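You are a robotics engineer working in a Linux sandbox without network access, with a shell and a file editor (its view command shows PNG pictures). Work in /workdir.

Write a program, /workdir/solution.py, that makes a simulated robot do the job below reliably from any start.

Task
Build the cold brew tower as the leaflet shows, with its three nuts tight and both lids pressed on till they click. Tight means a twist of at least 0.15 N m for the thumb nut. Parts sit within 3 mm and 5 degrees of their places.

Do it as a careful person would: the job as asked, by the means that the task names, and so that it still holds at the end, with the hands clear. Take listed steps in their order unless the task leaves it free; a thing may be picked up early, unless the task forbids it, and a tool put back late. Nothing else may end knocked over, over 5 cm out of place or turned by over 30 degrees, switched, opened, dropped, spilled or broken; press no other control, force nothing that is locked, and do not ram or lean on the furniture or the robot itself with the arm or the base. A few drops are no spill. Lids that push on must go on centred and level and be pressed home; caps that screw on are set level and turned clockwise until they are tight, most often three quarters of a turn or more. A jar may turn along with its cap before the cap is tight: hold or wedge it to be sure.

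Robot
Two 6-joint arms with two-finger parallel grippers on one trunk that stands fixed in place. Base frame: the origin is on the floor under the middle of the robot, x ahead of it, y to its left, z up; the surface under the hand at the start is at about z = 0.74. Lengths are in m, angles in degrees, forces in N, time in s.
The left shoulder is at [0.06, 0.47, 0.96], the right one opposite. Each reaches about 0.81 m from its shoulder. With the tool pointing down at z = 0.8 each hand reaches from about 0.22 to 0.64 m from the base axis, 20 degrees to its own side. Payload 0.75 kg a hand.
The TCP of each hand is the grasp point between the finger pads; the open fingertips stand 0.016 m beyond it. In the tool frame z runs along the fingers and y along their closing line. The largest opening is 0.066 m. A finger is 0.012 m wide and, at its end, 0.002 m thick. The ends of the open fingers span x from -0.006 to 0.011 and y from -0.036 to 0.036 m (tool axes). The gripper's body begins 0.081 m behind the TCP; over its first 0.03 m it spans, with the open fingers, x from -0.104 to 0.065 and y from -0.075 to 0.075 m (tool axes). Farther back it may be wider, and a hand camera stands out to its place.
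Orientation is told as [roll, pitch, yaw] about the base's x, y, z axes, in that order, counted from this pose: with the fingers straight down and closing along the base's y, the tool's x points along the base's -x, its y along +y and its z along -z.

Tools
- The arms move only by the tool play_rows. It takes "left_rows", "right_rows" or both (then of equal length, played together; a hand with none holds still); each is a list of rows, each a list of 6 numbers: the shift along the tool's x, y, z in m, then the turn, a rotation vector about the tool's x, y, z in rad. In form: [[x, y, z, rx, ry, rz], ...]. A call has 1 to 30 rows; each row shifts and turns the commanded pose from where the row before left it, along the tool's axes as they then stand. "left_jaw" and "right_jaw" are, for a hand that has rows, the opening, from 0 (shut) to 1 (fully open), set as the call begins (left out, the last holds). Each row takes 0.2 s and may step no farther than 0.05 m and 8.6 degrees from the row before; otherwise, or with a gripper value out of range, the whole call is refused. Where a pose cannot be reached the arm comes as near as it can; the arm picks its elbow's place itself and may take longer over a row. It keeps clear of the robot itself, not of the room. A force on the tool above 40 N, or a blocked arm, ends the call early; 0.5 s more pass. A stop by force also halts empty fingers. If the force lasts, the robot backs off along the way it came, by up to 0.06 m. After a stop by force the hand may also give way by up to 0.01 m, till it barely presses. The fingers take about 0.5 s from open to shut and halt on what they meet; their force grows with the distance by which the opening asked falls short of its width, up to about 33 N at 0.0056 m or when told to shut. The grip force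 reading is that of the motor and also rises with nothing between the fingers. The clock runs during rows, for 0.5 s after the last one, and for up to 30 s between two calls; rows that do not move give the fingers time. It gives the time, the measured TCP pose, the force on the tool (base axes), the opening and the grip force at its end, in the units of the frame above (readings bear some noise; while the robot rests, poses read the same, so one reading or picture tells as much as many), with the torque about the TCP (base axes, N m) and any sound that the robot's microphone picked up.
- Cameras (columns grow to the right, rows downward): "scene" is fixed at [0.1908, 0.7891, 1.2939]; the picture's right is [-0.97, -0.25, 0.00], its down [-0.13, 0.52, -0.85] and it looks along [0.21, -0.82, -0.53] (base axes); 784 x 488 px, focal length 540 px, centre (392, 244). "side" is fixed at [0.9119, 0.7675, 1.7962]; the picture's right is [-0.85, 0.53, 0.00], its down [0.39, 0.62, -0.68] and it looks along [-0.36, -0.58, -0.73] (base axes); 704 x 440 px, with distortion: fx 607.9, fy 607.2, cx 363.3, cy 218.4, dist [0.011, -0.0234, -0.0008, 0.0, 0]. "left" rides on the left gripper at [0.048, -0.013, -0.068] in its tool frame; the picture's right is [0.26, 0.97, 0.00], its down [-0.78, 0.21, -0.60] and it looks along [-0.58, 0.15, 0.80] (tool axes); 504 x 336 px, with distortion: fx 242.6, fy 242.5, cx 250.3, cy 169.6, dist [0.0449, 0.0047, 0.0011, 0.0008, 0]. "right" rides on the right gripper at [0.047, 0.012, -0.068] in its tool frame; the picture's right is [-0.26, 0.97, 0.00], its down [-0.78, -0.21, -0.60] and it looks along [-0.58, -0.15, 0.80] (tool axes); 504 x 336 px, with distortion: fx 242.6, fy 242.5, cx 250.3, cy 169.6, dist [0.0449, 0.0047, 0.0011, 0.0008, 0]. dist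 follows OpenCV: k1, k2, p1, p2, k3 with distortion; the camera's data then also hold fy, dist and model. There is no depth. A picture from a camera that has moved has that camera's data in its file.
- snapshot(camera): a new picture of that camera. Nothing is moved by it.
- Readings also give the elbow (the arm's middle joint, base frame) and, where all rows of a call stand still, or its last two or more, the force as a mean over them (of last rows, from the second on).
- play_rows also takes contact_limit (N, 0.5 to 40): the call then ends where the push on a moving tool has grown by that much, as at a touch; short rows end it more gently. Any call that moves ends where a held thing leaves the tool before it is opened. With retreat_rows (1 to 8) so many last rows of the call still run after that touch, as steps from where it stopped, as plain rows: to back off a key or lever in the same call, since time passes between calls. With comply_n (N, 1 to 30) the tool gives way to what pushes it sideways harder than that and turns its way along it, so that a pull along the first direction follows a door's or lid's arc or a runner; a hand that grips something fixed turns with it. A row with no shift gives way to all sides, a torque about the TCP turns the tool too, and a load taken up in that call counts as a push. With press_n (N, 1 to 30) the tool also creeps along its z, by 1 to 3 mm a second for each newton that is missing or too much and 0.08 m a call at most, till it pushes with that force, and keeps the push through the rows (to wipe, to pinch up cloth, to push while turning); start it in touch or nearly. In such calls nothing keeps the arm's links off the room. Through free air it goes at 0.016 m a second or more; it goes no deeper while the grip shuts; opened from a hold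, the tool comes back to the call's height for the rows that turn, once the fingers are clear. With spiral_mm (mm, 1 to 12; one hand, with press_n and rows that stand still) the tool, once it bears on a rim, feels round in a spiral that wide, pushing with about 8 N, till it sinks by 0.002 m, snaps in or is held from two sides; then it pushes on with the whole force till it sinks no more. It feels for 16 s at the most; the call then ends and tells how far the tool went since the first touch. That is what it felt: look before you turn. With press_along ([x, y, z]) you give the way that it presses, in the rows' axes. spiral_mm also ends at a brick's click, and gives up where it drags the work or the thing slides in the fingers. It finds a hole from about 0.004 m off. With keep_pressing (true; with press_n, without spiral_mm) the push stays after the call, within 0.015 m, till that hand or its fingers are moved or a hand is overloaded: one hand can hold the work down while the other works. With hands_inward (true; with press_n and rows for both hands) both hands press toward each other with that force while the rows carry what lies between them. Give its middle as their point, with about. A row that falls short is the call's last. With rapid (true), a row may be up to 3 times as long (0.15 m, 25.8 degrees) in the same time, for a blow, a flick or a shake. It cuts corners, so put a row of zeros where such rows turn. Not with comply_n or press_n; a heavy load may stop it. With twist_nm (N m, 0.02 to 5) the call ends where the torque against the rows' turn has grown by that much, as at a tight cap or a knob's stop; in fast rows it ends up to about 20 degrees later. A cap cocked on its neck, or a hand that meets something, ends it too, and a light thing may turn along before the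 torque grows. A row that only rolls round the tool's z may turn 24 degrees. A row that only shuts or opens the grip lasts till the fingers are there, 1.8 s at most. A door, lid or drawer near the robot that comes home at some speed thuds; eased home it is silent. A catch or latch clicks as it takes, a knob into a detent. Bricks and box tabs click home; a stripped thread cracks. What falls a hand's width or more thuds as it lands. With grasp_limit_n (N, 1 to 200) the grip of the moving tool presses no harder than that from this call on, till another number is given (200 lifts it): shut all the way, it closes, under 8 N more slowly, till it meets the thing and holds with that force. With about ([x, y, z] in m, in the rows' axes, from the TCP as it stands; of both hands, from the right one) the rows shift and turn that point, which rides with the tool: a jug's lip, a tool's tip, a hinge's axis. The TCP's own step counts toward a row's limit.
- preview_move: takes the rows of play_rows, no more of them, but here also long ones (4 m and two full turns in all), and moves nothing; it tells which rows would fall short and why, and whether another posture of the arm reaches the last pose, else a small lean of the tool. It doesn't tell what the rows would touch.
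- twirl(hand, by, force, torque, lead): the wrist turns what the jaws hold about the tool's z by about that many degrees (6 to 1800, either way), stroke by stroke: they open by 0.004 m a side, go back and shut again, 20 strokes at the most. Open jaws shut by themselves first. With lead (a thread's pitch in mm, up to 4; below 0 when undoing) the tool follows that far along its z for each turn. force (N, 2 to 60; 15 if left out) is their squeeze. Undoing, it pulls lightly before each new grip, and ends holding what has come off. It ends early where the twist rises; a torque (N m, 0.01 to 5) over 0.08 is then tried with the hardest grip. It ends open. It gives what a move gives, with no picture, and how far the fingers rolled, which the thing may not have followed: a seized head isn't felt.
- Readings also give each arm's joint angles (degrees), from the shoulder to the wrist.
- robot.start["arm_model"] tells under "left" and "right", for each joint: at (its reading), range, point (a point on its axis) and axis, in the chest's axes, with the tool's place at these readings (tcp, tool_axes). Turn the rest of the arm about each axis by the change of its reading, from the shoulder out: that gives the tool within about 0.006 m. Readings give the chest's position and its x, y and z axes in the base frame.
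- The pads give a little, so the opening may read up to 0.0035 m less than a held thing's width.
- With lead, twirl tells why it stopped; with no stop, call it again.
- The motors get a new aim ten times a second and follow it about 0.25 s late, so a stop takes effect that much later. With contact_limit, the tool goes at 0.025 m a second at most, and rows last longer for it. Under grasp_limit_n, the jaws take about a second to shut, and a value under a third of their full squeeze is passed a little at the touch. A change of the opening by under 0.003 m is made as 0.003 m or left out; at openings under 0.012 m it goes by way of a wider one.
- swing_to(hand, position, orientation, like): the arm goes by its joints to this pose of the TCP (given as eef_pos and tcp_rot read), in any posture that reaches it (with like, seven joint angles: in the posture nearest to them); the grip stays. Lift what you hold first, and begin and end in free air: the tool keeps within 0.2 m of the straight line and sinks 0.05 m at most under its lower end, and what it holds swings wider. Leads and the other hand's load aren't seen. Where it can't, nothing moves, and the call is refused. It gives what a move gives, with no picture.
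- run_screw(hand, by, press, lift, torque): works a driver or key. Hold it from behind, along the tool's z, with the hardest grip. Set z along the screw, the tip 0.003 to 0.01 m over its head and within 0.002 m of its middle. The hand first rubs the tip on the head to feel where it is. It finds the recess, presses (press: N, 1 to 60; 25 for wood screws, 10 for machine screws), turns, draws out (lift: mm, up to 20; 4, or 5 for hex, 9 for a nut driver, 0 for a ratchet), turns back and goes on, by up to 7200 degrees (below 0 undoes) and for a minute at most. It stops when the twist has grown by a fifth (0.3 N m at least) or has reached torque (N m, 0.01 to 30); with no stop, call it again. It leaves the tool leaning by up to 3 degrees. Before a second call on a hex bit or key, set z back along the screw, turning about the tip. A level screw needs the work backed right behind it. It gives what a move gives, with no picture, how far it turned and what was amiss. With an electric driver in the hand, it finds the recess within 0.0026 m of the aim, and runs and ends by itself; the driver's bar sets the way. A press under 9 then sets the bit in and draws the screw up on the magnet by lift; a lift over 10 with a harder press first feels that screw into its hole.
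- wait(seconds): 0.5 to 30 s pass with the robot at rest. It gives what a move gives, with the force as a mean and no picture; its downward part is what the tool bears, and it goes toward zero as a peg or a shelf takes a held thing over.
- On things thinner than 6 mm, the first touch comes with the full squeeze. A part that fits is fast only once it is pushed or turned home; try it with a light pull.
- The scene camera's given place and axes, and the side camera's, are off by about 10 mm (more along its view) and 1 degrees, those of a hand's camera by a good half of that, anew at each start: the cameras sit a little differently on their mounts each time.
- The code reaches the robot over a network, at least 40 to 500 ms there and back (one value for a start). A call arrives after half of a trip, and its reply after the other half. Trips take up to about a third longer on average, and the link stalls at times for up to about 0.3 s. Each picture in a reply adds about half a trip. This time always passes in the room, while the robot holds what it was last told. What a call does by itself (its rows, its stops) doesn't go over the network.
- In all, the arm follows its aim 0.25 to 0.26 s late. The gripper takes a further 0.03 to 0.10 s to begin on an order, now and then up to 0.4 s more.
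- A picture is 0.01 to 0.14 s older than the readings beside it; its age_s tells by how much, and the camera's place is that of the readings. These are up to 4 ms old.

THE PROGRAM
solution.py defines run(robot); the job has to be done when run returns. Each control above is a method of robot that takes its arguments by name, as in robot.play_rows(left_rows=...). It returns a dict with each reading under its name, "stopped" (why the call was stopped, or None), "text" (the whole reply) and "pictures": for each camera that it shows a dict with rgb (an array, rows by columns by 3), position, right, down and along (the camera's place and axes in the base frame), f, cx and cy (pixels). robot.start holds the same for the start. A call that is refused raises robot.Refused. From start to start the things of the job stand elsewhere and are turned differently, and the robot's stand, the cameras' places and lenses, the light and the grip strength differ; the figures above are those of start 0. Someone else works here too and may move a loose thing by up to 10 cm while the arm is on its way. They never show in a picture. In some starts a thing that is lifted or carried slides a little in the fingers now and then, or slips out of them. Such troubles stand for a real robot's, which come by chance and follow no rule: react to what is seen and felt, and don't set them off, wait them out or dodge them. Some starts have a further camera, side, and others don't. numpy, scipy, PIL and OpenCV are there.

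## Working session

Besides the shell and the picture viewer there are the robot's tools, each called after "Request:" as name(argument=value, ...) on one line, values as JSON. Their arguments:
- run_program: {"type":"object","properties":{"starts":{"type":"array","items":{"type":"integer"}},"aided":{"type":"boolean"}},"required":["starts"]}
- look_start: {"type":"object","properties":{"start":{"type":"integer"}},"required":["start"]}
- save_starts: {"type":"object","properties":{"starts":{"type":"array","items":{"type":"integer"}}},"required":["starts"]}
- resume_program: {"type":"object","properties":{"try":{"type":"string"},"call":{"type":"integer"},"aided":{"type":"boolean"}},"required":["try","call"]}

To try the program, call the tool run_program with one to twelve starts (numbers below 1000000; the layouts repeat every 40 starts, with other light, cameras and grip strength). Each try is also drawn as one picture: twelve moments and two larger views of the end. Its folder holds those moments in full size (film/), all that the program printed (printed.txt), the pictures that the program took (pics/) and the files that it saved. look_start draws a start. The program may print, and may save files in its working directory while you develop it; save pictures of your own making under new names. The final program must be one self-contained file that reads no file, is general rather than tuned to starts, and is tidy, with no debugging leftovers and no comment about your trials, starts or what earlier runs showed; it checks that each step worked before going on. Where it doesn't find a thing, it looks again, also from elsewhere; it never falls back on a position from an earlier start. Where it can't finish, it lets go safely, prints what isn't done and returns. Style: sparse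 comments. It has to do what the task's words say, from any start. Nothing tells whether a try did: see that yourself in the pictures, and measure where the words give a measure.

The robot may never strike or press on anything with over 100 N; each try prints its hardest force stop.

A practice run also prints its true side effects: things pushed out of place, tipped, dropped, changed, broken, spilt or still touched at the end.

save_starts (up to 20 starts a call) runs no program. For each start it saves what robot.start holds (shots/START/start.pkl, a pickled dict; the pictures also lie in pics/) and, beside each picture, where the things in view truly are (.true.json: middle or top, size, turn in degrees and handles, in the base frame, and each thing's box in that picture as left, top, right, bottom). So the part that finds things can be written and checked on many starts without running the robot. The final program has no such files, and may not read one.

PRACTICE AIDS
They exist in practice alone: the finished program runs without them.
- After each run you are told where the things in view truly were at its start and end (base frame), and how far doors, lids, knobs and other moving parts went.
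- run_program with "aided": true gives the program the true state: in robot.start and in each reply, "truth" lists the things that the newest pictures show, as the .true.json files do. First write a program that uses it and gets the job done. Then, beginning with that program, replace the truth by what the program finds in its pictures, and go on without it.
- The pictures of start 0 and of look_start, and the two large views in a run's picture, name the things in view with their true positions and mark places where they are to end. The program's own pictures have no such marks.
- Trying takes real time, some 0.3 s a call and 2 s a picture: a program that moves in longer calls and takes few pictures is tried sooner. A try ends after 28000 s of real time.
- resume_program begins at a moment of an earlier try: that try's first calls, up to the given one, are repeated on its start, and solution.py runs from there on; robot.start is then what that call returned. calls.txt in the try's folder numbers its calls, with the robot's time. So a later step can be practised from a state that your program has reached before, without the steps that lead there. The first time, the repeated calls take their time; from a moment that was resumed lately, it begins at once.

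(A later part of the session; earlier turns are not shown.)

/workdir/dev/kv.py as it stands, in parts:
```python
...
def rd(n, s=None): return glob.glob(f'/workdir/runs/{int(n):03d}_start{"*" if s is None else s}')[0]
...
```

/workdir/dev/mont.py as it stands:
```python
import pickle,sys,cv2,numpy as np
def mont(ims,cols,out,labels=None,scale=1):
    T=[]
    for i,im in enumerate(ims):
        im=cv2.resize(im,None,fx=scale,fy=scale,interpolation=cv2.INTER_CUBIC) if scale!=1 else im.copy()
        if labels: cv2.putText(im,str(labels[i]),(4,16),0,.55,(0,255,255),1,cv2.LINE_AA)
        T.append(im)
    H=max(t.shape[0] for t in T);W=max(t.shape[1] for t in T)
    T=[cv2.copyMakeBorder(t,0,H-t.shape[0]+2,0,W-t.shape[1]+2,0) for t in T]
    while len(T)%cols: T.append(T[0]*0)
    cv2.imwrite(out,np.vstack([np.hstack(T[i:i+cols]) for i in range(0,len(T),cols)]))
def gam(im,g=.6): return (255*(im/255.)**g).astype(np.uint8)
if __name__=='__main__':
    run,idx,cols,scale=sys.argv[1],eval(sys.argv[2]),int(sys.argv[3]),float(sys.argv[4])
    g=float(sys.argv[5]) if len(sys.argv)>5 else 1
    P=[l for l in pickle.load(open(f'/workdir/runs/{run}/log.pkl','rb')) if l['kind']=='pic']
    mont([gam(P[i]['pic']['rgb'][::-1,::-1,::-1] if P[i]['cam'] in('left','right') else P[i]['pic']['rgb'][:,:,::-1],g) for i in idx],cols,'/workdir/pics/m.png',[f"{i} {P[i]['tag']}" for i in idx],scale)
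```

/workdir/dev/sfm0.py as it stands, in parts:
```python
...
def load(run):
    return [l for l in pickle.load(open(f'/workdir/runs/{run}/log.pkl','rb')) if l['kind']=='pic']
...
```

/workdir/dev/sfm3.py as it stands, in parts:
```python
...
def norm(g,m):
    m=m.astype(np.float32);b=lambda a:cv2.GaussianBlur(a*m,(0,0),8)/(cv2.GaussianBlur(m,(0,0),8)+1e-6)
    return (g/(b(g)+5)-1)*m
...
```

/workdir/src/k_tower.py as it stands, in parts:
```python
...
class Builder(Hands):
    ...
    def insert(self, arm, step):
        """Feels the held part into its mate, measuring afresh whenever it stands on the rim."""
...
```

```bash
cd /workdir; ls -la runs/021_start4 | head -50; cat runs/021_start4/printed.txt | tail; sed -n 353,440p runs/021_start4/say.txt | cut -c1-200
```

```text
total 78316
drwxr-xr-x  4 agent agent     4096 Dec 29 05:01 .
drwxr-xr-x 41 agent agent     4096 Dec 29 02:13 ..
-rw-r--r--  1 agent agent  7895329 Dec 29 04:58 calls.pkl
-rw-r--r--  1 agent agent    50899 Jan  1  1970 calls.txt
-rw-r--r--  1 agent agent  1562125 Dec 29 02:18 cp_0.pkl
-rw-r--r--  1 agent agent  1562261 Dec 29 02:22 cp_1.pkl
-rw-r--r--  1 agent agent  1562422 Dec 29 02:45 cp_10.pkl
-rw-r--r--  1 agent agent  1562426 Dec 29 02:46 cp_11.pkl
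-rw-r--r--  1 agent agent  1562432 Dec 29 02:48 cp_12.pkl
-rw-r--r--  1 agent agent  1562436 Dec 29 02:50 cp_13.pkl
-rw-r--r--  1 agent agent  1562449 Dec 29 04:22 cp_14.pkl
-rw-r--r--  1 agent agent  1562243 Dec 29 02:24 cp_2.pkl
-rw-r--r--  1 agent agent  1562270 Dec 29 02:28 cp_3.pkl
-rw-r--r--  1 agent agent  1562383 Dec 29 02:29 cp_4.pkl
-rw-r--r--  1 agent agent  1562389 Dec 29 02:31 cp_5.pkl
-rw-r--r--  1 agent agent  1562393 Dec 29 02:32 cp_6.pkl
-rw-r--r--  1 agent agent  1562399 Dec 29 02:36 cp_7.pkl
-rw-r--r--  1 agent agent  1562403 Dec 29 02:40 cp_8.pkl
-rw-r--r--  1 agent agent  1562417 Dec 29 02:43 cp_9.pkl
drwxr-xr-x  2 agent agent     4096 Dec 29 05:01 film
-rw-r--r--  1 agent agent  1513476 Jan  1  1970 film.png
-rw-r--r--  1 agent agent 29709168 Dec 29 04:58 keep.pkl
drwxr-xr-x  2 agent agent    36864 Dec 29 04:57 pics
-rw-r--r--  1 agent agent      274 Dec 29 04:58 printed.txt
-rw-r--r--  1 agent agent    48735 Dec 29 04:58 say.txt
-rw-r--r--  1 agent agent   111129 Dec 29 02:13 solution.py
-rw-r--r--  1 agent agent 17323564 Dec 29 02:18 stock117.pkl
Stopped: out of the left arm's reach. Not done: nut, nut, tank, pale lid, needle.
While clearing the hands: out of the left arm's reach
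While clearing the hands: out of the left arm's reach
While clearing the hands: out of the left arm's reach
[2213 4136] real 9893 cpu 325
[1003 1849] ===== nut
[1010 1867] inspect nut 1.08 [ 0.29 -0.54 -2.17] [353.7  125.02 736.29]
[1010 1867] plan nut left 0.81 (0.0, 20, array([-43.,  46.,  81., -16.,  67., 140.]))
[1014 1874] last look 0.87 81 0.89 [0.2  0.31 0.14]
[1018 1880] grip 24.2 [-0.8   0.49  1.11]
[1020 1882] in hand 1 0.76 63 pad [-0.78  0.44  3.2 ] foot [-0.85  0.39  3.21] [-0.37 -0.69  0.13] 24.2
[1020 1882] bring 0.58 [[-60.0, 43.0, 37.0, 12.0, 86.0, -40.0], [-60.0, 42.0, 43.0, 12.0, 81.0, -41.0]]
[1024 1893] in hand 1 0.74 60 pad [-0.14 -0.   -0.45] foot [-0.05  0.05 -0.46] [ 0.36  0.78 -0.13] 24.2
[1035 1920] in hand 1 0.71 97 pad [0.14 0.03 0.05] foot [0.17 0.04 0.04] [ 0.07  0.23 -0.03] 24.2
[1035 1920] tower 0.73 372 [-0.81 -0.5   0.29] [-0.01  0.08 -0.17] 0.51
[1035 1920] off [ 0.17  1.27 17.77] 0.1 0.61
[1041 1927] probed [ 0.23  0.17 10.81] [-0.23 -0.68  4.6 ] [ 5.9 -9.9  4.8]
[1043 1927] in hand 1 0.67 77 pad [-0.3  -0.11 -0.15] foot [-0.33 -0.14 -0.15] [-0.21 -0.21  0.08] 24.2
[1043 1927] in? [0.8  3.69 0.38]
[1050 1940] in hand 1 0.76 105 pad [0.62 0.25 0.34] foot [0.72 0.29 0.34] [ 0.25  0.84 -0.08] 24.2
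[1050 1940] tower 0.76 377 [ 0.03 -0.39  0.1 ] [-0.07  0.03  0.02] 0.5
[1050 1940] off [ 0.29 -0.76 14.3 ] 0.8 0.58
[1057 1948] probed [-0.27  0.6  11.12] [-0.37  0.07  4.71] [ 4.7 -9.4  3. ]
[1059 1948] in hand 1 0.83 87 pad [-0.1  -0.01 -0.05] foot [-0.11 -0.   -0.05] [ 0.05 -0.06 -0.02] 24.2
[1059 1948] in? [0.54 4.13 0.74]
[1067 1965] in hand 1 0.74 100 pad [-0.08 -0.08 -0.07] foot [-0.08 -0.09 -0.07] [-0.09 -0.01  0.03] 24.2
[1067 1965] tower 0.73 367 [ 0.65 -0.14  0.09] [-0.02 -0.05 -0.11] 0.44
[1067 1965] off [ 0.88 -0.16 14.99] 0.2 0.61
[1070 1970] probed [ 0.11  0.24 11.4 ] [1.55 0.51 5.23] [ 5.7 -9.5  3.8]
[1072 1970] in hand 1 0.71 83 pad [-0.17 -0.   -0.09] foot [-0.18  0.02 -0.08] [ 0.18 -0.06 -0.07] 24.2
[1072 1970] in? [2.41 4.5  0.52]
[1079 1983] in hand 1 0.74 94 pad [ 0.02 -0.05  0.11] foot [ 0.01 -0.1   0.11] [-0.36 -0.18  0.14] 24.2
[1079 1983] tower 0.73 367 [-0.01  0.36  0.02] [ 0.04 -0.   -0.13] 0.46
[1079 1983] off [ 0.84 -0.02 16.48] 0.5 0.61
[1083 1988] probed [-0.28  0.23 10.36] [0.95 0.11 5.2 ] [ 5.5 -9.1  4.6]
[1085 1988] in hand 1 0.83 87 pad [0.23 0.12 0.09] foot [0.28 0.15 0.09] [ 0.23  0.4  -0.08] 24.2
[1085 1988] in? [1.17 4.7  0.42]
[1093 2005] in hand 1 0.74 103 pad [-0.01 -0.05 -0.01] foot [ 0.01 -0.06 -0.01] [-0.11  0.15  0.04] 24.2
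[1093 2005] tower 0.76 373 [-0.34 -0.14 -0.15] [-0.05  0.05  0.45] 0.48
[1093 2005] off [ 0.2  -0.46 14.43] 0.4 0.59
[1097 2010] probed [ 0.11 -0.3  10.78] [-0.15 -0.45  4.92] [ 4.9 -8.7  4.2]
[1099 2010] in hand 1 0.75 88 pad [-0.14  0.   -0.1 ] foot [-0.16  0.01 -0.1 ] [ 0.1  -0.17 -0.04] 24.2
[1099 2010] in? [0.76 4.39 0.75]
[1106 2023] in hand 1 0.77 103 pad [0.06 0.02 0.02] foot [0.06 0.04 0.02] [ 0.14  0.09 -0.05] 24.2
[1106 2023] tower 0.66 329 [-0.59  0.19 -0.23] [0.01 0.05 0.01] 0.53
[1106 2023] off [ 0.19 -0.8  14.5 ] 0.2 0.57
[1110 2028] probed [-0.19  0.33  9.66] [ 0.7  -0.58  5.69] [ 5.5 -9.   3.5]
[1112 2028] in hand 1 0.83 85 pad [0.24 0.04 0.17] foot [0.27 0.03 0.17] [-0.08  0.26  0.03] 24.2
[1112 2028] in? [1.1  5.25 0.19]
[1120 2045] in hand 1 0.74 95 pad [-0.14 -0.1  -0.07] foot [-0.14 -0.14 -0.07] [-0.3  -0.02  0.12] 24.1
[1120 2045] tower 0.73 368 [ 1.39 -0.48  0.47] [ 0.   -0.09 -0.49] 0.45
[1120 2045] off [-0.13 -1.09 13.69] 0.6 0.59
[1125 2051] probed [-0.02  0.09  9.69] [ 0.26 -0.94  5.24] [  5.3 -10.    4.2]
[1127 2051] in hand 1 0.71 81 pad [-0.35 -0.07 -0.14] foot [-0.31 -0.06 -0.14] [ 0.07  0.32 -0.03] 24.1
[1127 2051] in? [1.57 4.27 0.68]
[1134 2064] in hand 1 0.76 104 pad [0.4  0.14 0.37] foot [0.41 0.14 0.37] [-0.01  0.08  0.01] 24.1
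[1134 2064] tower 0.74 385 [-0.58  0.28 -0.14] [0.02 0.02 0.25] 0.47
[1134 2064] off [ 0.58 -2.04 18.02] 0.5 0.55
[1141 2072] probed [ 0.95 -1.19  9.41] [ 0.68 -1.5   5.38] [  5.7 -10.2   4.1]
[1143 2072] in hand 1 0.82 86 pad [0.14 0.01 0.05] foot [0.21 0.01 0.05] [-0.1   0.67  0.04] 24.1
[1143 2072] in? [1.57 4.77 0.53]
[1151 2089] in hand 1 0.72 95 pad [-0.26 -0.08 -0.14] foot [-0.3  -0.08 -0.14] [ 0.03 -0.35 -0.01] 24.1
[1151 2089] tower 0.74 377 [0.36 0.04 0.05] [ 0.   -0.03 -0.05] 0.45
[1151 2089] off [ 1.39 -0.71 15.09] 0.1 0.57
[1154 2094] probed [-0.12 -0.45 11.07] [ 1.18 -0.17  5.38] [ 4.7 -9.3  3.2]
[1156 2094] in hand 1 0.72 82 pad [-0.48 -0.14 -0.35] foot [-0.51 -0.15 -0.35] [ 0.   -0.18 -0.01] 24.1
[1156 2094] in? [2.5  4.19 0.71]
[1163 2107] in hand 1 0.74 97 pad [0.38 0.16 0.3 ] foot [0.39 0.18 0.3 ] [ 0.13  0.13 -0.05] 24.1
[1163 2107] tower 0.76 383 [-0.82  0.21 -0.39] [0.01 0.05 0.69] 0.49
[1163 2107] off [ 0.82 -1.15 15.96] 0.1 0.57
[1170 2115] probed [0.18 0.81 8.06] [ 1.74 -0.18  5.56] [ 5.6 -8.4  2.3]
[1172 2115] in hand 1 0.8 79 pad [0.13 0.06 0.11] foot [0.18 0.05 0.1 ] [-0.05  0.43  0.02] 24.1
[1172 2115] in? [2.36 4.87 0.15]
[1180 2131] in hand 1 0.73 95 pad [-0.11 -0.13 -0.07] foot [-0.12 -0.16 -0.07] [-0.2  -0.1   0.08] 24.1
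[1180 2131] tower 0.74 369 [ 0.66 -0.08  0.39] [ 0.02 -0.02 -0.74] 0.49
[1180 2131] off [-0.16  1.19 14.71] 0.2 0.56
[1187 2140] probed [ 0.99 -1.23 13.  ] [ 1.5  -0.52  5.14] [  5.7 -10.    1.8]
[1189 2140] in hand 1 0.71 80 pad [-0.2   0.02 -0.13] foot [-0.17  0.05 -0.13] [ 0.21  0.22 -0.09] 24.1
[1189 2140] in? [2.4  4.26 0.37]
[1196 2153] in hand 1 0.67 89 pad [-0.36 -0.03 -0.16] foot [-0.42 -0.02 -0.15] [ 0.12 -0.49 -0.05] 23.9
[1196 2153] tower 0.67 346 [-1.23  0.2  -0.3 ] [ 0.01  0.09 -0.08] 0.57
[1196 2153] off [ 2.44 -1.75 18.22] 1.0 0.58
[1200 2158] probed [0.29 0.47 9.87] [-0.8  -0.62  1.55] [ 2.5 -5.2 -0.2]
[1202 2158] in hand 1 0.76 76 pad [1.13 0.17 0.38] foot [1.18 0.16 0.38] [-0.08  0.48  0.04] 23.9
[1202 2158] in? [1.09 1.28 0.46]
[1203 2159] lower -2 [-1.63 -0.5   3.46] [ 3.  -6.4  3.2]
[1203 2159] start thread 95
[1213 2179] tower 0.64 143 [ 0.55 -0.94  0.87] [ 0.01 -0.09 -0.19] 0.5
[1213 2179] CHECK nut 0.73 75 [-1.04  1.84  0.6 ] [0.29 0.4 ]
[1215 2186] screw right 4 70 85 hold 1.05
[1221 2196] tower 0.6 337 [ 1.52  0.72 -2.35] [-0.08  0.03  0.55] 0.49
[1224 2201] post left 16.7
[1231 2218] turn 75 h 230.3 0.43 tz 0.077 10 24.4 [ 9.7 11.5  0.9] 
```

```bash
cd /workdir; awk '/===== nut/{f=1} f' runs/021_start12/say.txt | grep -v "in hand\|tower 0\| off " | cut -c1-150 | head -120
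```

```text
[1150 2451] ===== nut
[1156 2469] inspect nut 1.11 [-1.37  0.11  2.31] [477.17 157.28 746.91]
[1156 2469] plan nut left 0.98 (0.0, 20, array([-37.,  38.,  95.,   1.,  27.,  -2.]))
[1160 2480] last look 0.99 78 1.0 [-0.07  0.1  -0.03]
[1164 2487] grip 24.3 [2.6  0.39 0.52]
[1166 2490] bring 0.97 [[-56.0, 36.0, 47.0, -0.0, 76.0, 0.0], [-56.0, 36.0, 51.0, -0.0, 72.0, 0.0]]
[1183 2521] probed [-1.61 -0.51 11.3 ] [-0.28 -0.35  3.63] [ 4.3 -8.4  0.8]
[1185 2521] in? [0.63 3.   0.73]
[1196 2538] probed [ 0.23 -0.35 10.18] [ 1.14 -0.26  3.63] [ 6.3 -9.9  3.5]
[1198 2538] in? [1.3  3.91 0.17]
[1210 2557] probed [ 1.22  0.59 13.39] [ 0.61 -0.78  1.53] [ 2.9 -5.3 -1.3]
[1212 2557] in? [1.31 1.06 1.24]
[1213 2560] lower -2 [1.38 0.24 2.21] [-4.8  7.  -1.7]
[1213 2560] start thread 50
[1224 2583] CHECK nut 0.72 71 [ 0.82 -1.92  0.45] [0.97 0.35]
[1225 2589] screw right 8 75 80 hold 1.06
[1234 2612] post left 17.1
[1243 2633] turn 75 h 230.6 0.92 tz 0.059 10 24.0 [ 8.4 11.6  3.1] 
[1244 2637] turn 150 h 230.6 0.92 tz 0.039 10 24.0 [-2.8 -7.   0.4] 
[1251 2652] turn 225 h 229.9 0.85 tz 0.063 10 24.3 [ 2.5  4.4 -1.6] 
[1252 2656] turn 300 h 229.9 0.85 tz 0.12 10 24.3 [-4.5 -5.7  0. ] 
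[1259 2672] turn 375 h 229.3 0.85 tz 0.064 10 24.6 [ 5.3  7.2 -0.3] 
[1260 2675] turn 450 h 229.3 0.85 tz 0.124 10 24.6 [-4.5 -7.5 -0.5] 
[1267 2692] turn 525 h 228.8 0.85 tz 0.061 10 24.3 [ 2.2  3.1 -1.8] 
[1268 2695] turn 600 h 228.8 0.85 tz 0.059 10 24.0 [-3.9 -5.2  0.9] 
[1275 2711] turn 675 h 228.6 0.86 tz 0.072 10 24.0 [ 2.3  4.7 -0.7] 
[1276 2715] turn 750 h 228.6 0.86 tz 0.063 10 24.0 [-5.2 -6.3  0.6] 
[1283 2731] turn 825 h 228.3 0.85 tz 0.07 10 24.0 [5.  8.3 3.4] 
[1284 2735] turn 900 h 228.3 0.85 tz 0.065 10 24.0 [-4.3 -5.3  0. ] 
[1291 2750] turn 975 h 227.9 0.84 tz 0.066 10 24.3 [6.2 8.4 3.3] 
[1292 2754] turn 1050 h 227.9 0.84 tz 0.051 10 24.3 [-3.  -4.3 -0.1] 
[1299 2770] turn 1125 h 227.6 0.85 tz 0.081 10 24.6 [ 7.9 10.5  0.6] 
[1300 2773] turn 1200 h 227.6 0.85 tz 0.049 10 24.6 [-2.6 -6.  -0.5] 
[1307 2790] turn 1275 h 227.3 0.85 tz 0.043 10 24.0 [6.2 8.4 1.1] 
[1308 2793] turn 1350 h 227.3 0.85 tz 0.07 10 24.0 [-3.9 -5.8  0.8] 
[1315 2809] turn 1425 h 226.9 0.87 tz 0.065 10 24.3 [-0.6 -1.6  0.1] 
[1316 2813] turn 1500 h 226.9 0.87 tz 0.07 10 24.3 [-3.7 -5.3  0. ] 
[1323 2829] turn 1575 h 226.4 0.85 tz 0.055 10 24.3 [5.9 8.9 0.9] 
[1324 2833] turn 1650 h 226.4 0.85 tz 0.077 10 24.6 [2.  2.7 0.7] 
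[1331 2849] turn 1725 h 225.9 0.85 tz 0.102 10 24.6 [6.1 7.3 1.4] 
[1332 2852] turn 1800 h 225.9 0.85 tz 0.065 10 24.3 [-3.3 -6.9 -0.1] 
[1339 2869] turn 1875 h 225.5 0.82 tz 0.071 10 24.0 [ 4.7  6.5 -0.4] 
[1340 2872] turn 1950 h 225.5 0.82 tz 0.092 10 24.0 [-3.1 -6.1  0.5] 
[1347 2889] turn 2025 h 225.1 0.84 tz 0.095 10 24.3 [ 7.2 10.9  0. ] 
[1348 2892] turn 2100 h 225.1 0.84 tz 0.076 10 24.3 [-4.2 -6.9 -0.1] 
[1355 2908] turn 2175 h 224.4 0.85 tz 0.085 10 24.6 [6.9 8.1 1.7] 
[1356 2912] turn 2250 h 224.4 0.85 tz 0.091 10 24.3 [-4.6 -5.4  0.2] 
[1363 2928] turn 2325 h 224.4 0.81 tz 0.156 10 24.0 [5.3 7.3 1.9] 
[1370 2941] turn 2400 h 224.5 0.85 tz 0.091 15 24.0 [6.2 8.2 1.4] 
[1371 2944] turn 2475 h 224.5 0.85 tz 0.215 15 24.0 [-5.6 -6.9 -0.2] 
[1378 2960] turn 2550 h 224.4 0.81 tz 0.105 20 24.3 [-0.3  0.7 -4.5] 
[1379 2964] turn 2625 h 224.4 0.81 tz 0.205 20 23.7 [-5.2 -6.7 -0.2] 
[1384 2975] TROUBLE Trouble("the nut doesn't get tight")
[1397 3016] screw right 4 100 115 hold 1.1
[1404 3032] post left 16.8
[1407 3038] TROUBLE Trouble("the nut can't be made out")
[1421 3081] TROUBLE Trouble("the tower isn't where it was")
[1428 3106] TROUBLE Trouble("the tower isn't where it was")
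[1435 3131] TROUBLE Trouble("the tower isn't where it was")
[1441 3154] TROUBLE Trouble("the tower isn't where it was")
[1447 3176] TROUBLE Trouble("the tower isn't where it was")
[1448 3184] real 4791 cpu 285
```

```bash
cd /workdir; for s in 4 8 10 12; do echo "== $s"; awk '/=====/{if(n)printf "%s@%s:%d  ", n, t, c; n=$4 $5; t=$2; c=0} /probed/{c++} /TROUBLE/{printf "<T> "} END{print n, c}' runs/021_start$s/say.txt; done; cut -c1-220 runs/021_start2/say.txt | tail -62
```

```text
== 4
coaster@226]:1  beaker@435]:1  brownlid@543]:1  sleeve@703]:1  sleeve@800]:1  sleeve@884]:1  shelf@973]:4  cup@1124]:5  filter@1354]:3  sleeve@1502]:1  sleeve@1600]:1  sleeve@1684]:1  shelf@1775]:1  <T> <T> <T> nut@1849]:12  <T> <T> <T> <T> <T> <T> <T> nut 8
== 8
coaster@184]:1  beaker@435]:1  <T> <T> <T> <T> <T> <T> <T> brownlid 1
== 10
coaster@162]:1  beaker@399]:1  <T> brownlid@506]:1  sleeve@785]:3  sleeve@945]:1  sleeve@1054]:1  shelf@1139]:8  cup@1345]:1  filter@1461]:1  sleeve@1560]:1  <T> <T> <T> <T> <T> <T> <T> sleeve 1
== 12
coaster@188]:2  beaker@468]:1  brownlid@613]:1  sleeve@809]:1  sleeve@921]:1  sleeve@1038]:7  shelf@1262]:1  cup@1382]:1  filter@1520]:1  sleeve@1641]:1  sleeve@1739]:12  sleeve@2146]:6  shelf@2352]:1  <T> <T> <T> <T> <T> <T> <T> nut 3
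[177 381] in hand 1 0.63 152 pad [ 0.58 -0.31 -0.1 ] foot [ 0.6  -0.33 -0.1 ] [-0.01 -0.11 -0.01] 57.2
[187 405] in hand 1 0.58 230 pad [-0.69  0.51  1.44] foot [-0.52  0.34  1.46] [-0.02 -1.25  0.05] 57.2
[187 405] tower 0.73 881 [-0.43 -0.65  0.62] [-0.14  0.13  0.01] 0.3
[187 405] off [ 1.4   0.8  14.78] 1.6 0.36
[194 415] probed [-1.04 -0.48  3.33] [1.08 0.21 1.34] [-3.9 -1.6  1. ]
[196 415] in hand 2 0.58 194 pad [ 2.07 -1.8  -2.66] foot [ 1.68 -0.75 -2.9 ] [-1.01  4.26  1.35] 57.2
[196 415] in? [ 0.87 -1.56  4.32]
[206 433] in hand 3 0.54 224 pad [ 0.77 -1.54 -0.79] foot [ 0.52 -1.76 -0.77] [ 0.71  0.01 -1.07] 57.1
[206 433] tower 0.66 764 [-0.38  0.01  0.14] [-0.07  0.01 -0.04] 0.36
[206 433] off [-3.13  1.22  7.31] 4.2 0.87
[209 439] probed [0.45 0.22 5.78] [-0.06 -0.   -0.2 ] [-3.7 -2.8  2.5]
[211 439] in hand 1 0.6 183 pad [ 0.08 -0.35 -0.07] foot [ 0.09 -0.38 -0.06] [ 0.05 -0.13 -0.04] 57.1
[211 439] in? [ 1.21 -0.12  0.33]
[229 477] tower 0.58 524 [ 0.36 -1.21 -0.76] [ 0.03 -0.11 -0.05] 0.27
[229 477] CHECK coaster 0.62 141 [ 3.37 -2.02  0.16] [-1.79  0.12]
[235 493] tower 0.71 1287 [ 1.06  2.28 -0.23] [0.29 0.12 0.2 ] 0.24
[235 493] CHECK coaster 0.58 256 [ 1.74 -2.82 -0.55] [0.41 1.54]
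[235 493] TROUBLE Trouble("the coaster isn't in its place")
[248 535] inspect base 1.21 [-0.07  0.35  0.03] [370.44 -17.16 739.  ]
[253 546] inspect base 1.18 [ 0.09 -0.28 -0.42] [370.53 -17.45 738.58]
[253 546] stand [370.53 -17.45 738.58] -1.8 to [370.53 -17.45 738.58]
[259 562] inspect coaster 0.88 [-0.45  1.52  0.38] [371.77 -18.87 755.08]
[259 562] plan coaster left 0.02 (0.0, 59, array([ -65.,   45.,  103.,  134.,   33., -155.]))
[259 562] relay coaster 0.05152826256704353 [ 0.5  -0.02  0.74]
[259 562] TROUBLE Trouble('no grip for the coaster')
[267 616] inspect base 1.18 [0.59 0.13 0.52] [371.12 -17.32 739.1 ]
[272 627] inspect base 1.23 [-0.59  0.18 -0.03] [370.53 -17.14 739.07]
[272 627] stand [370.53 -17.14 739.07] -1.7 to [370.53 -17.14 739.07]
[278 644] inspect coaster 0.94 [ 0.04  0.39 -0.18] [371.81 -18.47 754.9 ]
[278 644] plan coaster left 0.0 None
[278 644] relay coaster 0.0 [ 0.38 -0.21  0.74]
[278 644] TROUBLE Trouble('no grip for the coaster')
[286 699] inspect base 1.16 [ 0.23 -0.02  0.4 ] [370.76 -17.16 739.47]
[291 709] inspect base 1.17 [ 0.05 -0.34 -0.69] [370.81 -17.5  738.78]
[291 709] stand [370.81 -17.5  738.78] -1.8 to [370.81 -17.5  738.78]
[297 725] inspect coaster 0.97 [ 0.06 -0.31  0.4 ] [371.87 -18.79 755.3 ]
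[297 725] plan coaster left 0.04 (0.0, 59, array([ -65.,   44.,  103.,  134.,   33., -155.]))
[297 725] relay coaster 0.0594010763636893 [ 0.5  -0.02  0.74]
[297 725] TROUBLE Trouble('no grip for the coaster')
[305 781] inspect base 1.14 [-0.03  0.24  0.07] [370.78 -17.26 738.86]
[309 790] inspect base 1.21 [-0.29 -0.42  0.53] [370.49 -17.68 739.39]
[309 790] stand [370.49 -17.68 739.39] -1.6 to [370.49 -17.68 739.39]
[315 806] inspect coaster 0.88 [-0.51 -0.92 -1.01] [371.35 -19.7  754.29]
[315 806] plan coaster left 0.0 None
[315 806] relay coaster 0.0 [ 0.38 -0.21  0.74]
[315 806] TROUBLE Trouble('no grip for the coaster')
[323 860] inspect base 1.19 [ 0.37  0.72 -0.69] [370.86 -16.96 738.69]
[328 872] inspect base 1.19 [-0.4  -0.68  1.01] [370.46 -17.63 739.7 ]
[328 872] stand [370.46 -17.63 739.7 ] -2.1 to [370.46 -17.63 739.7 ]
[334 887] inspect coaster 0.96 [ 1.25 -2.25  1.07] [372.6  -21.95 755.36]
[334 887] plan coaster left 0.01 (0.0, 62, array([ -44.,   48.,   96., -110.,   42.,  143.]))
[334 887] relay coaster 0.0066324334664325125 [ 0.5  -0.02  0.74]
[334 887] TROUBLE Trouble('no grip for the coaster')
[342 941] inspect base 1.17 [ 0.46  0.38 -0.49] [370.92 -17.26 739.21]
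[347 953] inspect base 1.19 [-0.27 -0.03 -0.42] [370.65 -17.29 738.79]
[347 953] stand [370.65 -17.29 738.79] -1.7 to [370.65 -17.29 738.79]
[353 969] inspect coaster 0.98 [0.25 0.94 1.07] [372.85 -21.01 756.43]
[353 969] plan coaster left 0.15 (0.0, 35, array([-58.,  41.,  91.,  11.,  13., -17.]))
[353 969] relay coaster 0.1481082924332746 [0.49 0.02 0.74]
[358 1016] ODD play_rows {'stopped': 'stopped in row 12 (left hand): the force on the tool passed its limit at 40 N (the readings are from after the stop); the commanded pose is now the measured one', 'stopped in row 12 
[358 1016] TROUBLE Halted('stopped in row 12 (left hand): the force on the tool passed its limit at 40 N (the readings are from after the stop); the commanded pose is now the measured one')
[362 1026] real 2173 cpu 669
```

```bash
cd /workdir/dev; cat > tr.py <<'E'
# tr.py RUN:START a b [names]: calls with forces and truth of named things
from lib import *
from kv import rd
d=rd(*sys.argv[1].split(':')); C=pickle.load(open(d+'/calls.pkl','rb'))
a,b=int(sys.argv[2]),int(sys.argv[3]); names=sys.argv[4:]
last={}
for n,name,kw,o in C:
    if a<=n<=b:
        s=f"{n} {o.get('time',0):.0f} {name[:5]} "
        if name=='play_rows':
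            h='left' if 'left_rows' in kw else 'right'
            s+=f"{h[0]} r{len(kw[h+'_rows'])} j{kw.get(h+'_jaw','')!s:.4} pos {np.array(o[h+'_eef_pos'])*1000} q {np.delete(o[h+'_joint angles'],2).round()} F {o[h+'_wrist_force']} w {o[h+'_grip_width']} {str(o['stopped'] or '')[:60]}"
        if name=='snapshot': s+=kw['camera']
        for t in o.get('truth') or []:
            if any(x in t['name'] for x in names):
                p=np.array(t.get('middle',t.get('top')))*1000
                if t['name'] not in last or norm(p-last[t['name']])>0.4: s+=f"\n      {t['name']} {p} {t.get('turn')}"; last[t['name']]=p
        print(s)
E
python3 - <<'E'
import pickle,sys
sys.path.insert(0,'/workdir/dev')
from lib import *
C=pickle.load(open('/workdir/runs/021_start12/calls.pkl','rb'))
for n,name,kw,o in C[1380:1420]:
    if o.get('truth'): print(o['truth'][:3]); print([t.get('name') for t in o['truth']]); break
E
```

```text
[{'name': 'tower base', 'centre': [0.337, -0.029, 0.858], 'size': [0.15, 0.15, 0.235], 'yaw': 151.0, 'tilt': 0, 'foot_top_z': [0.74, 0.975]}, {'name': 'bamboo sleeve', 'centre': [0.31, -0.077, 0.91], 'size': [0.018, 0.017, 0.095], 'yaw': -51.0, 'tilt': 0, 'foot_top_z': [0.863, 0.958]}, {'name': 'bamboo sleeve', 'centre': [0.308, 0.018, 0.91], 'size': [0.018, 0.017, 0.095], 'yaw': 18.0, 'tilt': 0, 'foot_top_z': [0.863, 0.958]}]
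['tower base', 'bamboo sleeve', 'bamboo sleeve', 'bamboo sleeve', 'bamboo sleeve', 'bamboo sleeve', 'bamboo sleeve', 'round shelf', 'round shelf', 'cork coaster', 'coffee beaker', 'narrow brew cup', 'filter disc', 'wide water tank', 'drip needle', 'thumb nut']
```

```bash
cd /workdir/dev; sed -i "s/t.get('middle',t.get('top'))/t['centre']/; s/{t.get('turn')}/yaw {t['yaw']} tilt {t['tilt']}/" tr.py; python3 tr.py 21:12 1376 1424 base thumb | cut -c1-210; python3 tr.py 21:2 353 362 base cork| cut -c1-230
```

```text
1376 2955 play_ r r2 j pos [393.5 -27.2 985.5] q [ 50.  44.  36.   8.  98. -74.] F [1.0, 1.7, 1.4] w 0.0399 
      tower base [337. -29. 858.] yaw 151.0 tilt 0
      thumb nut [489. 357. 754.] yaw 89.0 tilt 0
1377 2957 play_ r r1 j0.0 pos [393.1 -27.7 986. ] q [ 50.  45.  35.   8.  99. -74.] F [3.7, 4.2, 7.4] w 0.0243 
1378 2960 play_ r r11 j pos [394.4 -29.7 984.9] q [52. 37. 49.  1. 87. -3.] F [-0.3, 0.7, -4.5] w 0.0243 
1379 2964 play_ r r12 j pos [390.4 -29.4 985. ] q [56. 43. 38. -7. 97. 73.] F [-5.2, -6.7, -0.2] w 0.0237 
1380 2966 play_ r r1 j0.60 pos [390.8 -29.1 984.5] q [56. 43. 38. -7. 97. 74.] F [4.0, 5.1, 2.3] w 0.0396 
1381 2970 play_ r r13 j pos [394.1 -30.8 984.3] q [53. 37. 49.  0. 87.  2.] F [0.9, 2.4, -0.8] w 0.0396 
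1382 2972 play_ r r6 j pos [ 393.3  -30.9 1012.3] q [53. 39. 41.  0. 94.  2.] F [-4.9, -5.5, -2.4] w 0.0396 
1383 2973 play_ l r1 j0.54 pos [309.7  33.6 826.2] q [ 49.  39. 124. -34. -63.  12.] F [0.6, 0.8, 1.4] w 0.0363 
1384 2975 play_ l r8 j pos [301.3  81.4 839.5] q [ 44.  34. 133. -38. -67.  10.] F [1.5, -3.4, -4.2] w 0.0363 
1385 2977 play_ l r5 j pos [300.5  82.1 868.1] q [ 44.  28. 135. -40. -64.  14.] F [2.1, -1.8, -5.5] w 0.0363 
1386 2981 play_ l r12 j pos [503.6 262.1 926.1] q [ 24.  10. 124. -23. -10.   7.] F [-0.3, 1.0, -3.6] w 0.0363 
1387 2982 swing 
1388 2986 play_ l r13 j pos [ 341.   522.7 1100.9] q [-12. -22. 106.   2.  83.   0.] F [-0.6, -1.0, -3.2] w 0.0363 
1389 2991 play_ r r20 j pos [ 331.3 -530.  1094.5] q [-13. -22. 106.   1.  85.  -3.] F [4.2, -0.1, 3.1] w 0.0396 
1390 2992 play_ l r1 j1.0 pos [ 341.5  522.8 1102.5] q [-12. -22. 106.   3.  83.   0.] F [-0.8, -0.8, -3.0] w 0.066 
1391 2997 play_ l r17 j pos [291.7 170.9 962.1] q [ 38.  -7. 127.  45.  41. -68.] F [0.7, -0.2, 1.5] w 0.066 
1392 0 snaps left
1393 3002 play_ l r17 j pos [ 342.2  522.1 1100.3] q [-12. -22. 106.   2.  83.   1.] F [1.1, -0.8, -3.2] w 0.066 
1394 3003 play_ r r1 j1.0 pos [ 330.1 -532.  1093.7] q [-13. -22. 106.   1.  85.  -3.] F [1.5, -0.9, 1.2] w 0.0657 
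1395 3009 play_ r r23 j pos [ 431.4 -198.1  964.7] q [  20.   31.   74.   40.   94. -110.] F [-5.4, -1.5, -1.0] w 0.0657 
1396 0 snaps right
1397 3016 play_ r r23 j pos [ 332.1 -531.1 1093.6] q [-13. -22. 106.   1.  85.  -2.] F [2.0, -1.2, 1.6] w 0.0657 
1398 3018 play_ l r1 j0.54 pos [ 342.1  523.2 1103.8] q [-12. -22. 105.   2.  83.   1.] F [0.3, -0.2, -0.1] w 0.036 
1399 3022 play_ l r14 j pos [508.  301.4 933.6] q [ 21.   7. 121.  -7.   6.   3.] F [0.1, -1.6, 1.1] w 0.036 
1400 3024 swing 
1401 3027 play_ l r12 j pos [299.1  70.5 835.6] q [ 52.  34. 135. -17. -66.   5.] F [2.0, -0.4, 1.9] w 0.036 
1402 0 snaps left
1403 3030 play_ l r6 j pos [309.7  33.4 825.6] q [ 54.  38. 126. -16. -62.   7.] F [-1.4, 3.5, 2.8] w 0.036 
1404 3032 play_ l r1 j0.0 pos [310.5  33.2 825.7] q [ 54.  38. 126. -16. -62.   7.] F [-1.2, 5.0, 3.2] w 0.0168 
1405 3033 play_ r r1 j0.60 pos [ 330.8 -530.7 1092.5] q [-13. -22. 107.   1.  85.  -2.] F [1.6, -0.5, 0.0] w 0.0396 
1406 3038 play_ r r20 j pos [ 400.6  -37.7 1017.3] q [ 52.  44.  30.   0. 103.   8.] F [-1.4, -3.5, -0.9] w 0.0396 
1407 0 snaps right
1408 3040 play_ l r1 j0.43 pos [311.4  33.5 825.8] q [ 54.  38. 126. -16. -62.   7.] F [-1.1, 2.1, 2.9] w 0.0288 
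      tower base [337. -30. 858.] yaw 151.0 tilt 0
1409 3046 play_ l r22 j pos [301.7  34.1 995.1] q [ 55.   6. 126. -34. -30.  31.] F [-0.4, 0.2, -17.3] w 0.0288 
      tower base [321.  12. 876.] yaw 153.0 tilt 23
1410 3048 play_ l r5 j pos [ 298.9   37.8 1005.7] q [ 55.   3. 125. -46. -22.  44.] F [2.6, -0.2, -16.1] w 0.0288 
      tower base [322.  16. 888.] yaw 155.0 tilt 22
1411 3050 play_ l r7 j pos [ 380.4   99.2 1001.6] q [ 47.   1. 123. -42.  -9.  39.] F [0.3, 0.5, -8.5] w 0.0288 
      tower base [382.  56. 875.] yaw 141.0 tilt 24
1412 3052 swing 
      tower base [348.  77. 867.] yaw 138.0 tilt 8
1413 3056 play_ l r16 j pos [ 341.2  522.2 1100.8] q [-12. -22. 106.   2.  83.   1.] F [0.9, -1.7, -2.6] w 0.0288 
1414 3061 play_ r r20 j pos [ 331.8 -529.1 1093.9] q [-13. -22. 106.   1.  85.  -3.] F [2.8, 1.1, 2.6] w 0.0396 
1415 3062 play_ l r1 j1.0 pos [ 341.7  522.6 1102.5] q [-12. -22. 106.   2.  83.   0.] F [0.8, -0.8, -0.5] w 0.0657 
1416 3068 play_ l r22 j pos [443.2 139.2 967.3] q [  26.   36.   64.   41.   91. -100.] F [-7.3, 2.8, -1.6] w 0.0657 
1417 0 snaps left
1418 3074 play_ l r22 j pos [ 342.5  522.4 1101.2] q [-12. -22. 106.   2.  83.   1.] F [3.9, 0.7, 3.6] w 0.0657 
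1419 3075 play_ r r1 j1.0 pos [ 330.8 -529.7 1093.2] q [-13. -22. 107.   1.  85.  -3.] F [2.5, 1.0, 0.3] w 0.0657 
1420 3081 play_ r r22 j pos [ 433.9 -202.9  960.1] q [  20.   31.   73.   37.   94. -110.] F [-6.2, -1.5, -1.4] w 0.0657 
1421 0 snaps right
1422 3088 play_ r r22 j pos [ 331.6 -530.9 1094.2] q [-13. -22. 106.   1.  85.  -2.] F [2.8, -1.7, 0.8] w 0.0657 
1423 3093 play_ l r17 j pos [245.6 149.4 965.3] q [ 54. -14. 134.  31.  24. -32.] F [0.5, -1.0, 2.0] w 0.0657 
1424 0 snaps left
353 0 snaps right
      tower base [363. -19. 858.] yaw 148.0 tilt 0
      cork coaster [365. -22. 765.] yaw -106.0 tilt 4
354 1002 play_ r r9 j pos [ 297.1   -7.8 1055.4] q [ 73.  27.  57. -28.  88.  84.] F [-0.3, -0.9, -3.9] w 0.066 
355 1007 play_ r r21 j pos [ 325.1 -528.  1100.8] q [-12. -22. 105.  -1.  88.  -0.] F [3.6, 0.2, 2.8] w 0.066 
356 1008 play_ l r1 j1.0 pos [ 330.   520.3 1108.3] q [-13. -23. 104.   4.  87.   3.] F [0.2, 0.6, -0.2] w 0.0655 
357 1013 play_ l r21 j pos [ 370.7  -10.5 1010.1] q [57. 22. 76.  0. 50. 12.] F [-2.7, 5.4, -1.7] w 0.0655 
358 1016 play_ l r17 j pos [384.9 -24.1 919.4] q [57. 27. 87. -3. 25. 15.] F [-1.5, 3.2, 0.3] w 0.0655 stopped in row 12 (left hand): the force on the tool passed 
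      cork coaster [362. -18. 762.] yaw -104.0 tilt 0
359 1019 play_ l r9 j pos [360.1   8.3 960.4] q [57. 17. 95. -3. 28. 16.] F [4.0, -4.8, -1.5] w 0.0655 
360 1020 swing 
361 1022 play_ l r5 j pos [358.6   7.9 999.2] q [57. 15. 91. -2. 34. 14.] F [-0.5, -1.1, -3.0] w 0.0655 
362 1026 play_ l r21 j pos [ 330.5  516.8 1102.1] q [-13. -22. 105.   4.  87.   4.] F [4.3, 0.0, 1.9] w 0.0655 
```

```bash
cd /workdir/dev; for s in 0 2 6 9 4 8 10 12; do echo "=== $s"; grep -m3 "CHECK coaster" ../runs/021_start$s/say.txt; n=$(grep -m1 "CHECK coaster" ../runs/021_start$s/say.txt | sed 's/\[\([0-9]*\).*/\1/'); python3 tr.py 21:$s $((n-18)) $((n)) base cork | grep "^      " | cut -c1-100 | tail -5; done
```

```text
=== 0
[202 401] CHECK coaster 0.64 139 [-0.16 -0.82 -1.51] [0.   3.35]
[207 412] CHECK coaster 0.61 253 [-0.07 -0.76 -2.17] [0.01 3.29]
      tower base [340. -22. 858.] yaw 31.0 tilt 0
      cork coaster [360. -67. 767.] yaw 137.0 tilt 1
      cork coaster [360. -67. 766.] yaw 137.0 tilt 0
      cork coaster [340. -21. 762.] yaw 147.0 tilt 0
=== 2
[229 477] CHECK coaster 0.62 141 [ 3.37 -2.02  0.16] [-1.79  0.12]
[235 493] CHECK coaster 0.58 256 [ 1.74 -2.82 -0.55] [0.41 1.54]
      tower base [363. -19. 858.] yaw 148.0 tilt 0
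      cork coaster [386. -68. 770.] yaw -102.0 tilt 3
      cork coaster [385. -68. 766.] yaw -101.0 tilt 0
      cork coaster [365. -22. 765.] yaw -106.0 tilt 5
=== 6
[187 408] CHECK coaster 0.6 118 [ 0.13 -0.79 -1.99] [-1.01  3.01]
[192 420] CHECK coaster 0.63 245 [ 1.43  0.39 -2.27] [-1.4   3.04]
      cork coaster [365. -57. 772.] yaw -45.0 tilt 1
      cork coaster [367. -55. 769.] yaw -45.0 tilt 2
      cork coaster [367. -55. 766.] yaw -45.0 tilt 0
      cork coaster [340. -18. 762.] yaw -45.0 tilt 0
      cork coaster [340. -17. 762.] yaw -45.0 tilt 0
=== 9
[187 397] CHECK coaster 0.56 125 [ 0.97  1.28 -1.56] [-0.73 -3.49]
[194 414] CHECK coaster 0.62 244 [ 0.73 -0.51 -1.58] [-1.62  2.65]
      tower base [368. -25. 858.] yaw 151.0 tilt 0
      cork coaster [393. -65. 767.] yaw -70.0 tilt 2
      cork coaster [393. -65. 766.] yaw -70.0 tilt 0
      cork coaster [369. -26. 762.] yaw -71.0 tilt 0
=== 4
[216 435] CHECK coaster 0.67 152 [-1.57  0.09 -1.82] [0.29 2.93]
      cork coaster [360. -57. 772.] yaw 25.0 tilt 4
      cork coaster [361. -56. 767.] yaw 25.0 tilt 2
      cork coaster [361. -56. 766.] yaw 25.0 tilt 0
      cork coaster [332. -15. 764.] yaw 22.0 tilt 4
      cork coaster [332. -16. 762.] yaw 21.0 tilt 0
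=== 8
[190 435] CHECK coaster 0.58 128 [ 0.98  1.16 -1.09] [-1.25 -2.1 ]
      cork coaster [385.  26. 773.] yaw 125.0 tilt 1
      cork coaster [386.  28. 775.] yaw 125.0 tilt 1
      cork coaster [386.  27. 768.] yaw 125.0 tilt 1
      cork coaster [386.  28. 766.] yaw 125.0 tilt 0
      cork coaster [361.  65. 762.] yaw 126.0 tilt 0
=== 10
[193 399] CHECK coaster 0.6 121 [ 0.8  -0.09 -2.25] [0.24 0.93]
      cork coaster [ 360. -126.  773.] yaw -100.0 tilt 2
      cork coaster [ 361. -126.  770.] yaw -100.0 tilt 2
      cork coaster [ 362. -126.  766.] yaw -100.0 tilt 0
      cork coaster [341. -87. 764.] yaw -105.0 tilt 4
      cork coaster [339. -85. 762.] yaw -106.0 tilt 0
=== 12
[206 468] CHECK coaster 0.59 129 [ 0.44 -1.02 -1.51] [0.06 1.92]
      tower base [336. -24. 858.] yaw 150.0 tilt 0
      cork coaster [360. -62. 768.] yaw 98.0 tilt 1
      cork coaster [360. -62. 766.] yaw 98.0 tilt 0
      cork coaster [337. -24. 762.] yaw 98.0 tilt 0
```

```bash
cd /workdir/dev; python3 - <<'E'
from lib import *
C=pickle.load(open('/workdir/runs/021_start12/calls.pkl','rb'))
for n,name,kw,o in C[1380:1420]:
    if o.get('truth'):
        for t in o['truth']: print(t)
        break
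E
python3 kv.py 21:0 | tr '|' '\n' | grep -n "check\|gauge"
```

```text
{'name': 'tower base', 'centre': [0.337, -0.029, 0.858], 'size': [0.15, 0.15, 0.235], 'yaw': 151.0, 'tilt': 0, 'foot_top_z': [0.74, 0.975]}
{'name': 'bamboo sleeve', 'centre': [0.31, -0.077, 0.91], 'size': [0.018, 0.017, 0.095], 'yaw': -51.0, 'tilt': 0, 'foot_top_z': [0.863, 0.958]}
{'name': 'bamboo sleeve', 'centre': [0.308, 0.018, 0.91], 'size': [0.018, 0.017, 0.095], 'yaw': 18.0, 'tilt': 0, 'foot_top_z': [0.863, 0.958]}
{'name': 'bamboo sleeve', 'centre': [0.392, -0.028, 0.91], 'size': [0.018, 0.017, 0.095], 'yaw': -36.0, 'tilt': 0, 'foot_top_z': [0.863, 0.958]}
{'name': 'bamboo sleeve', 'centre': [0.31, -0.078, 0.807], 'size': [0.018, 0.017, 0.095], 'yaw': 23.0, 'tilt': 0, 'foot_top_z': [0.76, 0.855]}
{'name': 'bamboo sleeve', 'centre': [0.308, 0.018, 0.807], 'size': [0.018, 0.017, 0.095], 'yaw': -105.0, 'tilt': 0, 'foot_top_z': [0.76, 0.855]}
{'name': 'bamboo sleeve', 'centre': [0.391, -0.028, 0.807], 'size': [0.018, 0.017, 0.095], 'yaw': -42.0, 'tilt': 0, 'foot_top_z': [0.76, 0.855]}
{'name': 'round shelf', 'centre': [0.336, -0.029, 0.962], 'size': [0.136, 0.136, 0.008], 'yaw': 31.0, 'tilt': 0, 'foot_top_z': [0.958, 0.966]}
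{'name': 'round shelf', 'centre': [0.337, -0.03, 0.859], 'size': [0.136, 0.136, 0.008], 'yaw': -89.0, 'tilt': 0, 'foot_top_z': [0.855, 0.863]}
{'name': 'cork coaster', 'centre': [0.338, -0.029, 0.762], 'size': [0.058, 0.058, 0.013], 'yaw': 99.0, 'tilt': 0, 'foot_top_z': [0.756, 0.769]}
{'name': 'coffee beaker', 'centre': [0.337, -0.029, 0.795], 'size': [0.05, 0.05, 0.06], 'yaw': -127.0, 'tilt': 0, 'foot_top_z': [0.765, 0.825]}
{'name': 'narrow brew cup', 'centre': [0.337, -0.03, 0.875], 'size': [0.046, 0.046, 0.064], 'yaw': -171.0, 'tilt': 0, 'foot_top_z': [0.843, 0.907]}
{'name': 'filter disc', 'centre': [0.337, -0.031, 0.897], 'size': [0.037, 0.037, 0.062], 'yaw': -128.0, 'tilt': 0, 'foot_top_z': [0.866, 0.927]}
{'name': 'wide water tank', 'centre': [0.583, -0.444, 0.781], 'size': [0.058, 0.058, 0.072], 'yaw': -178.0, 'tilt': 0, 'foot_top_z': [0.745, 0.817]}
{'name': 'drip needle', 'centre': [0.45, -0.414, 0.789], 'size': [0.016, 0.016, 0.089], 'yaw': 90.0, 'tilt': 2, 'foot_top_z': [0.745, 0.834]}
{'name': 'thumb nut', 'centre': [0.489, 0.357, 0.754], 'size': [0.025, 0.025, 0.018], 'yaw': 89.0, 'tilt': 0, 'foot_top_z': [0.745, 0.763]}
14: 13 gauge coaster L23 
17: 16 check coaster L29 
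19: 18 check coaster L31 
```

```bash
cd /workdir/dev; python3 kv.py 21:0 18 13.0 size=400 cols=3
```

```text
(no output)
```

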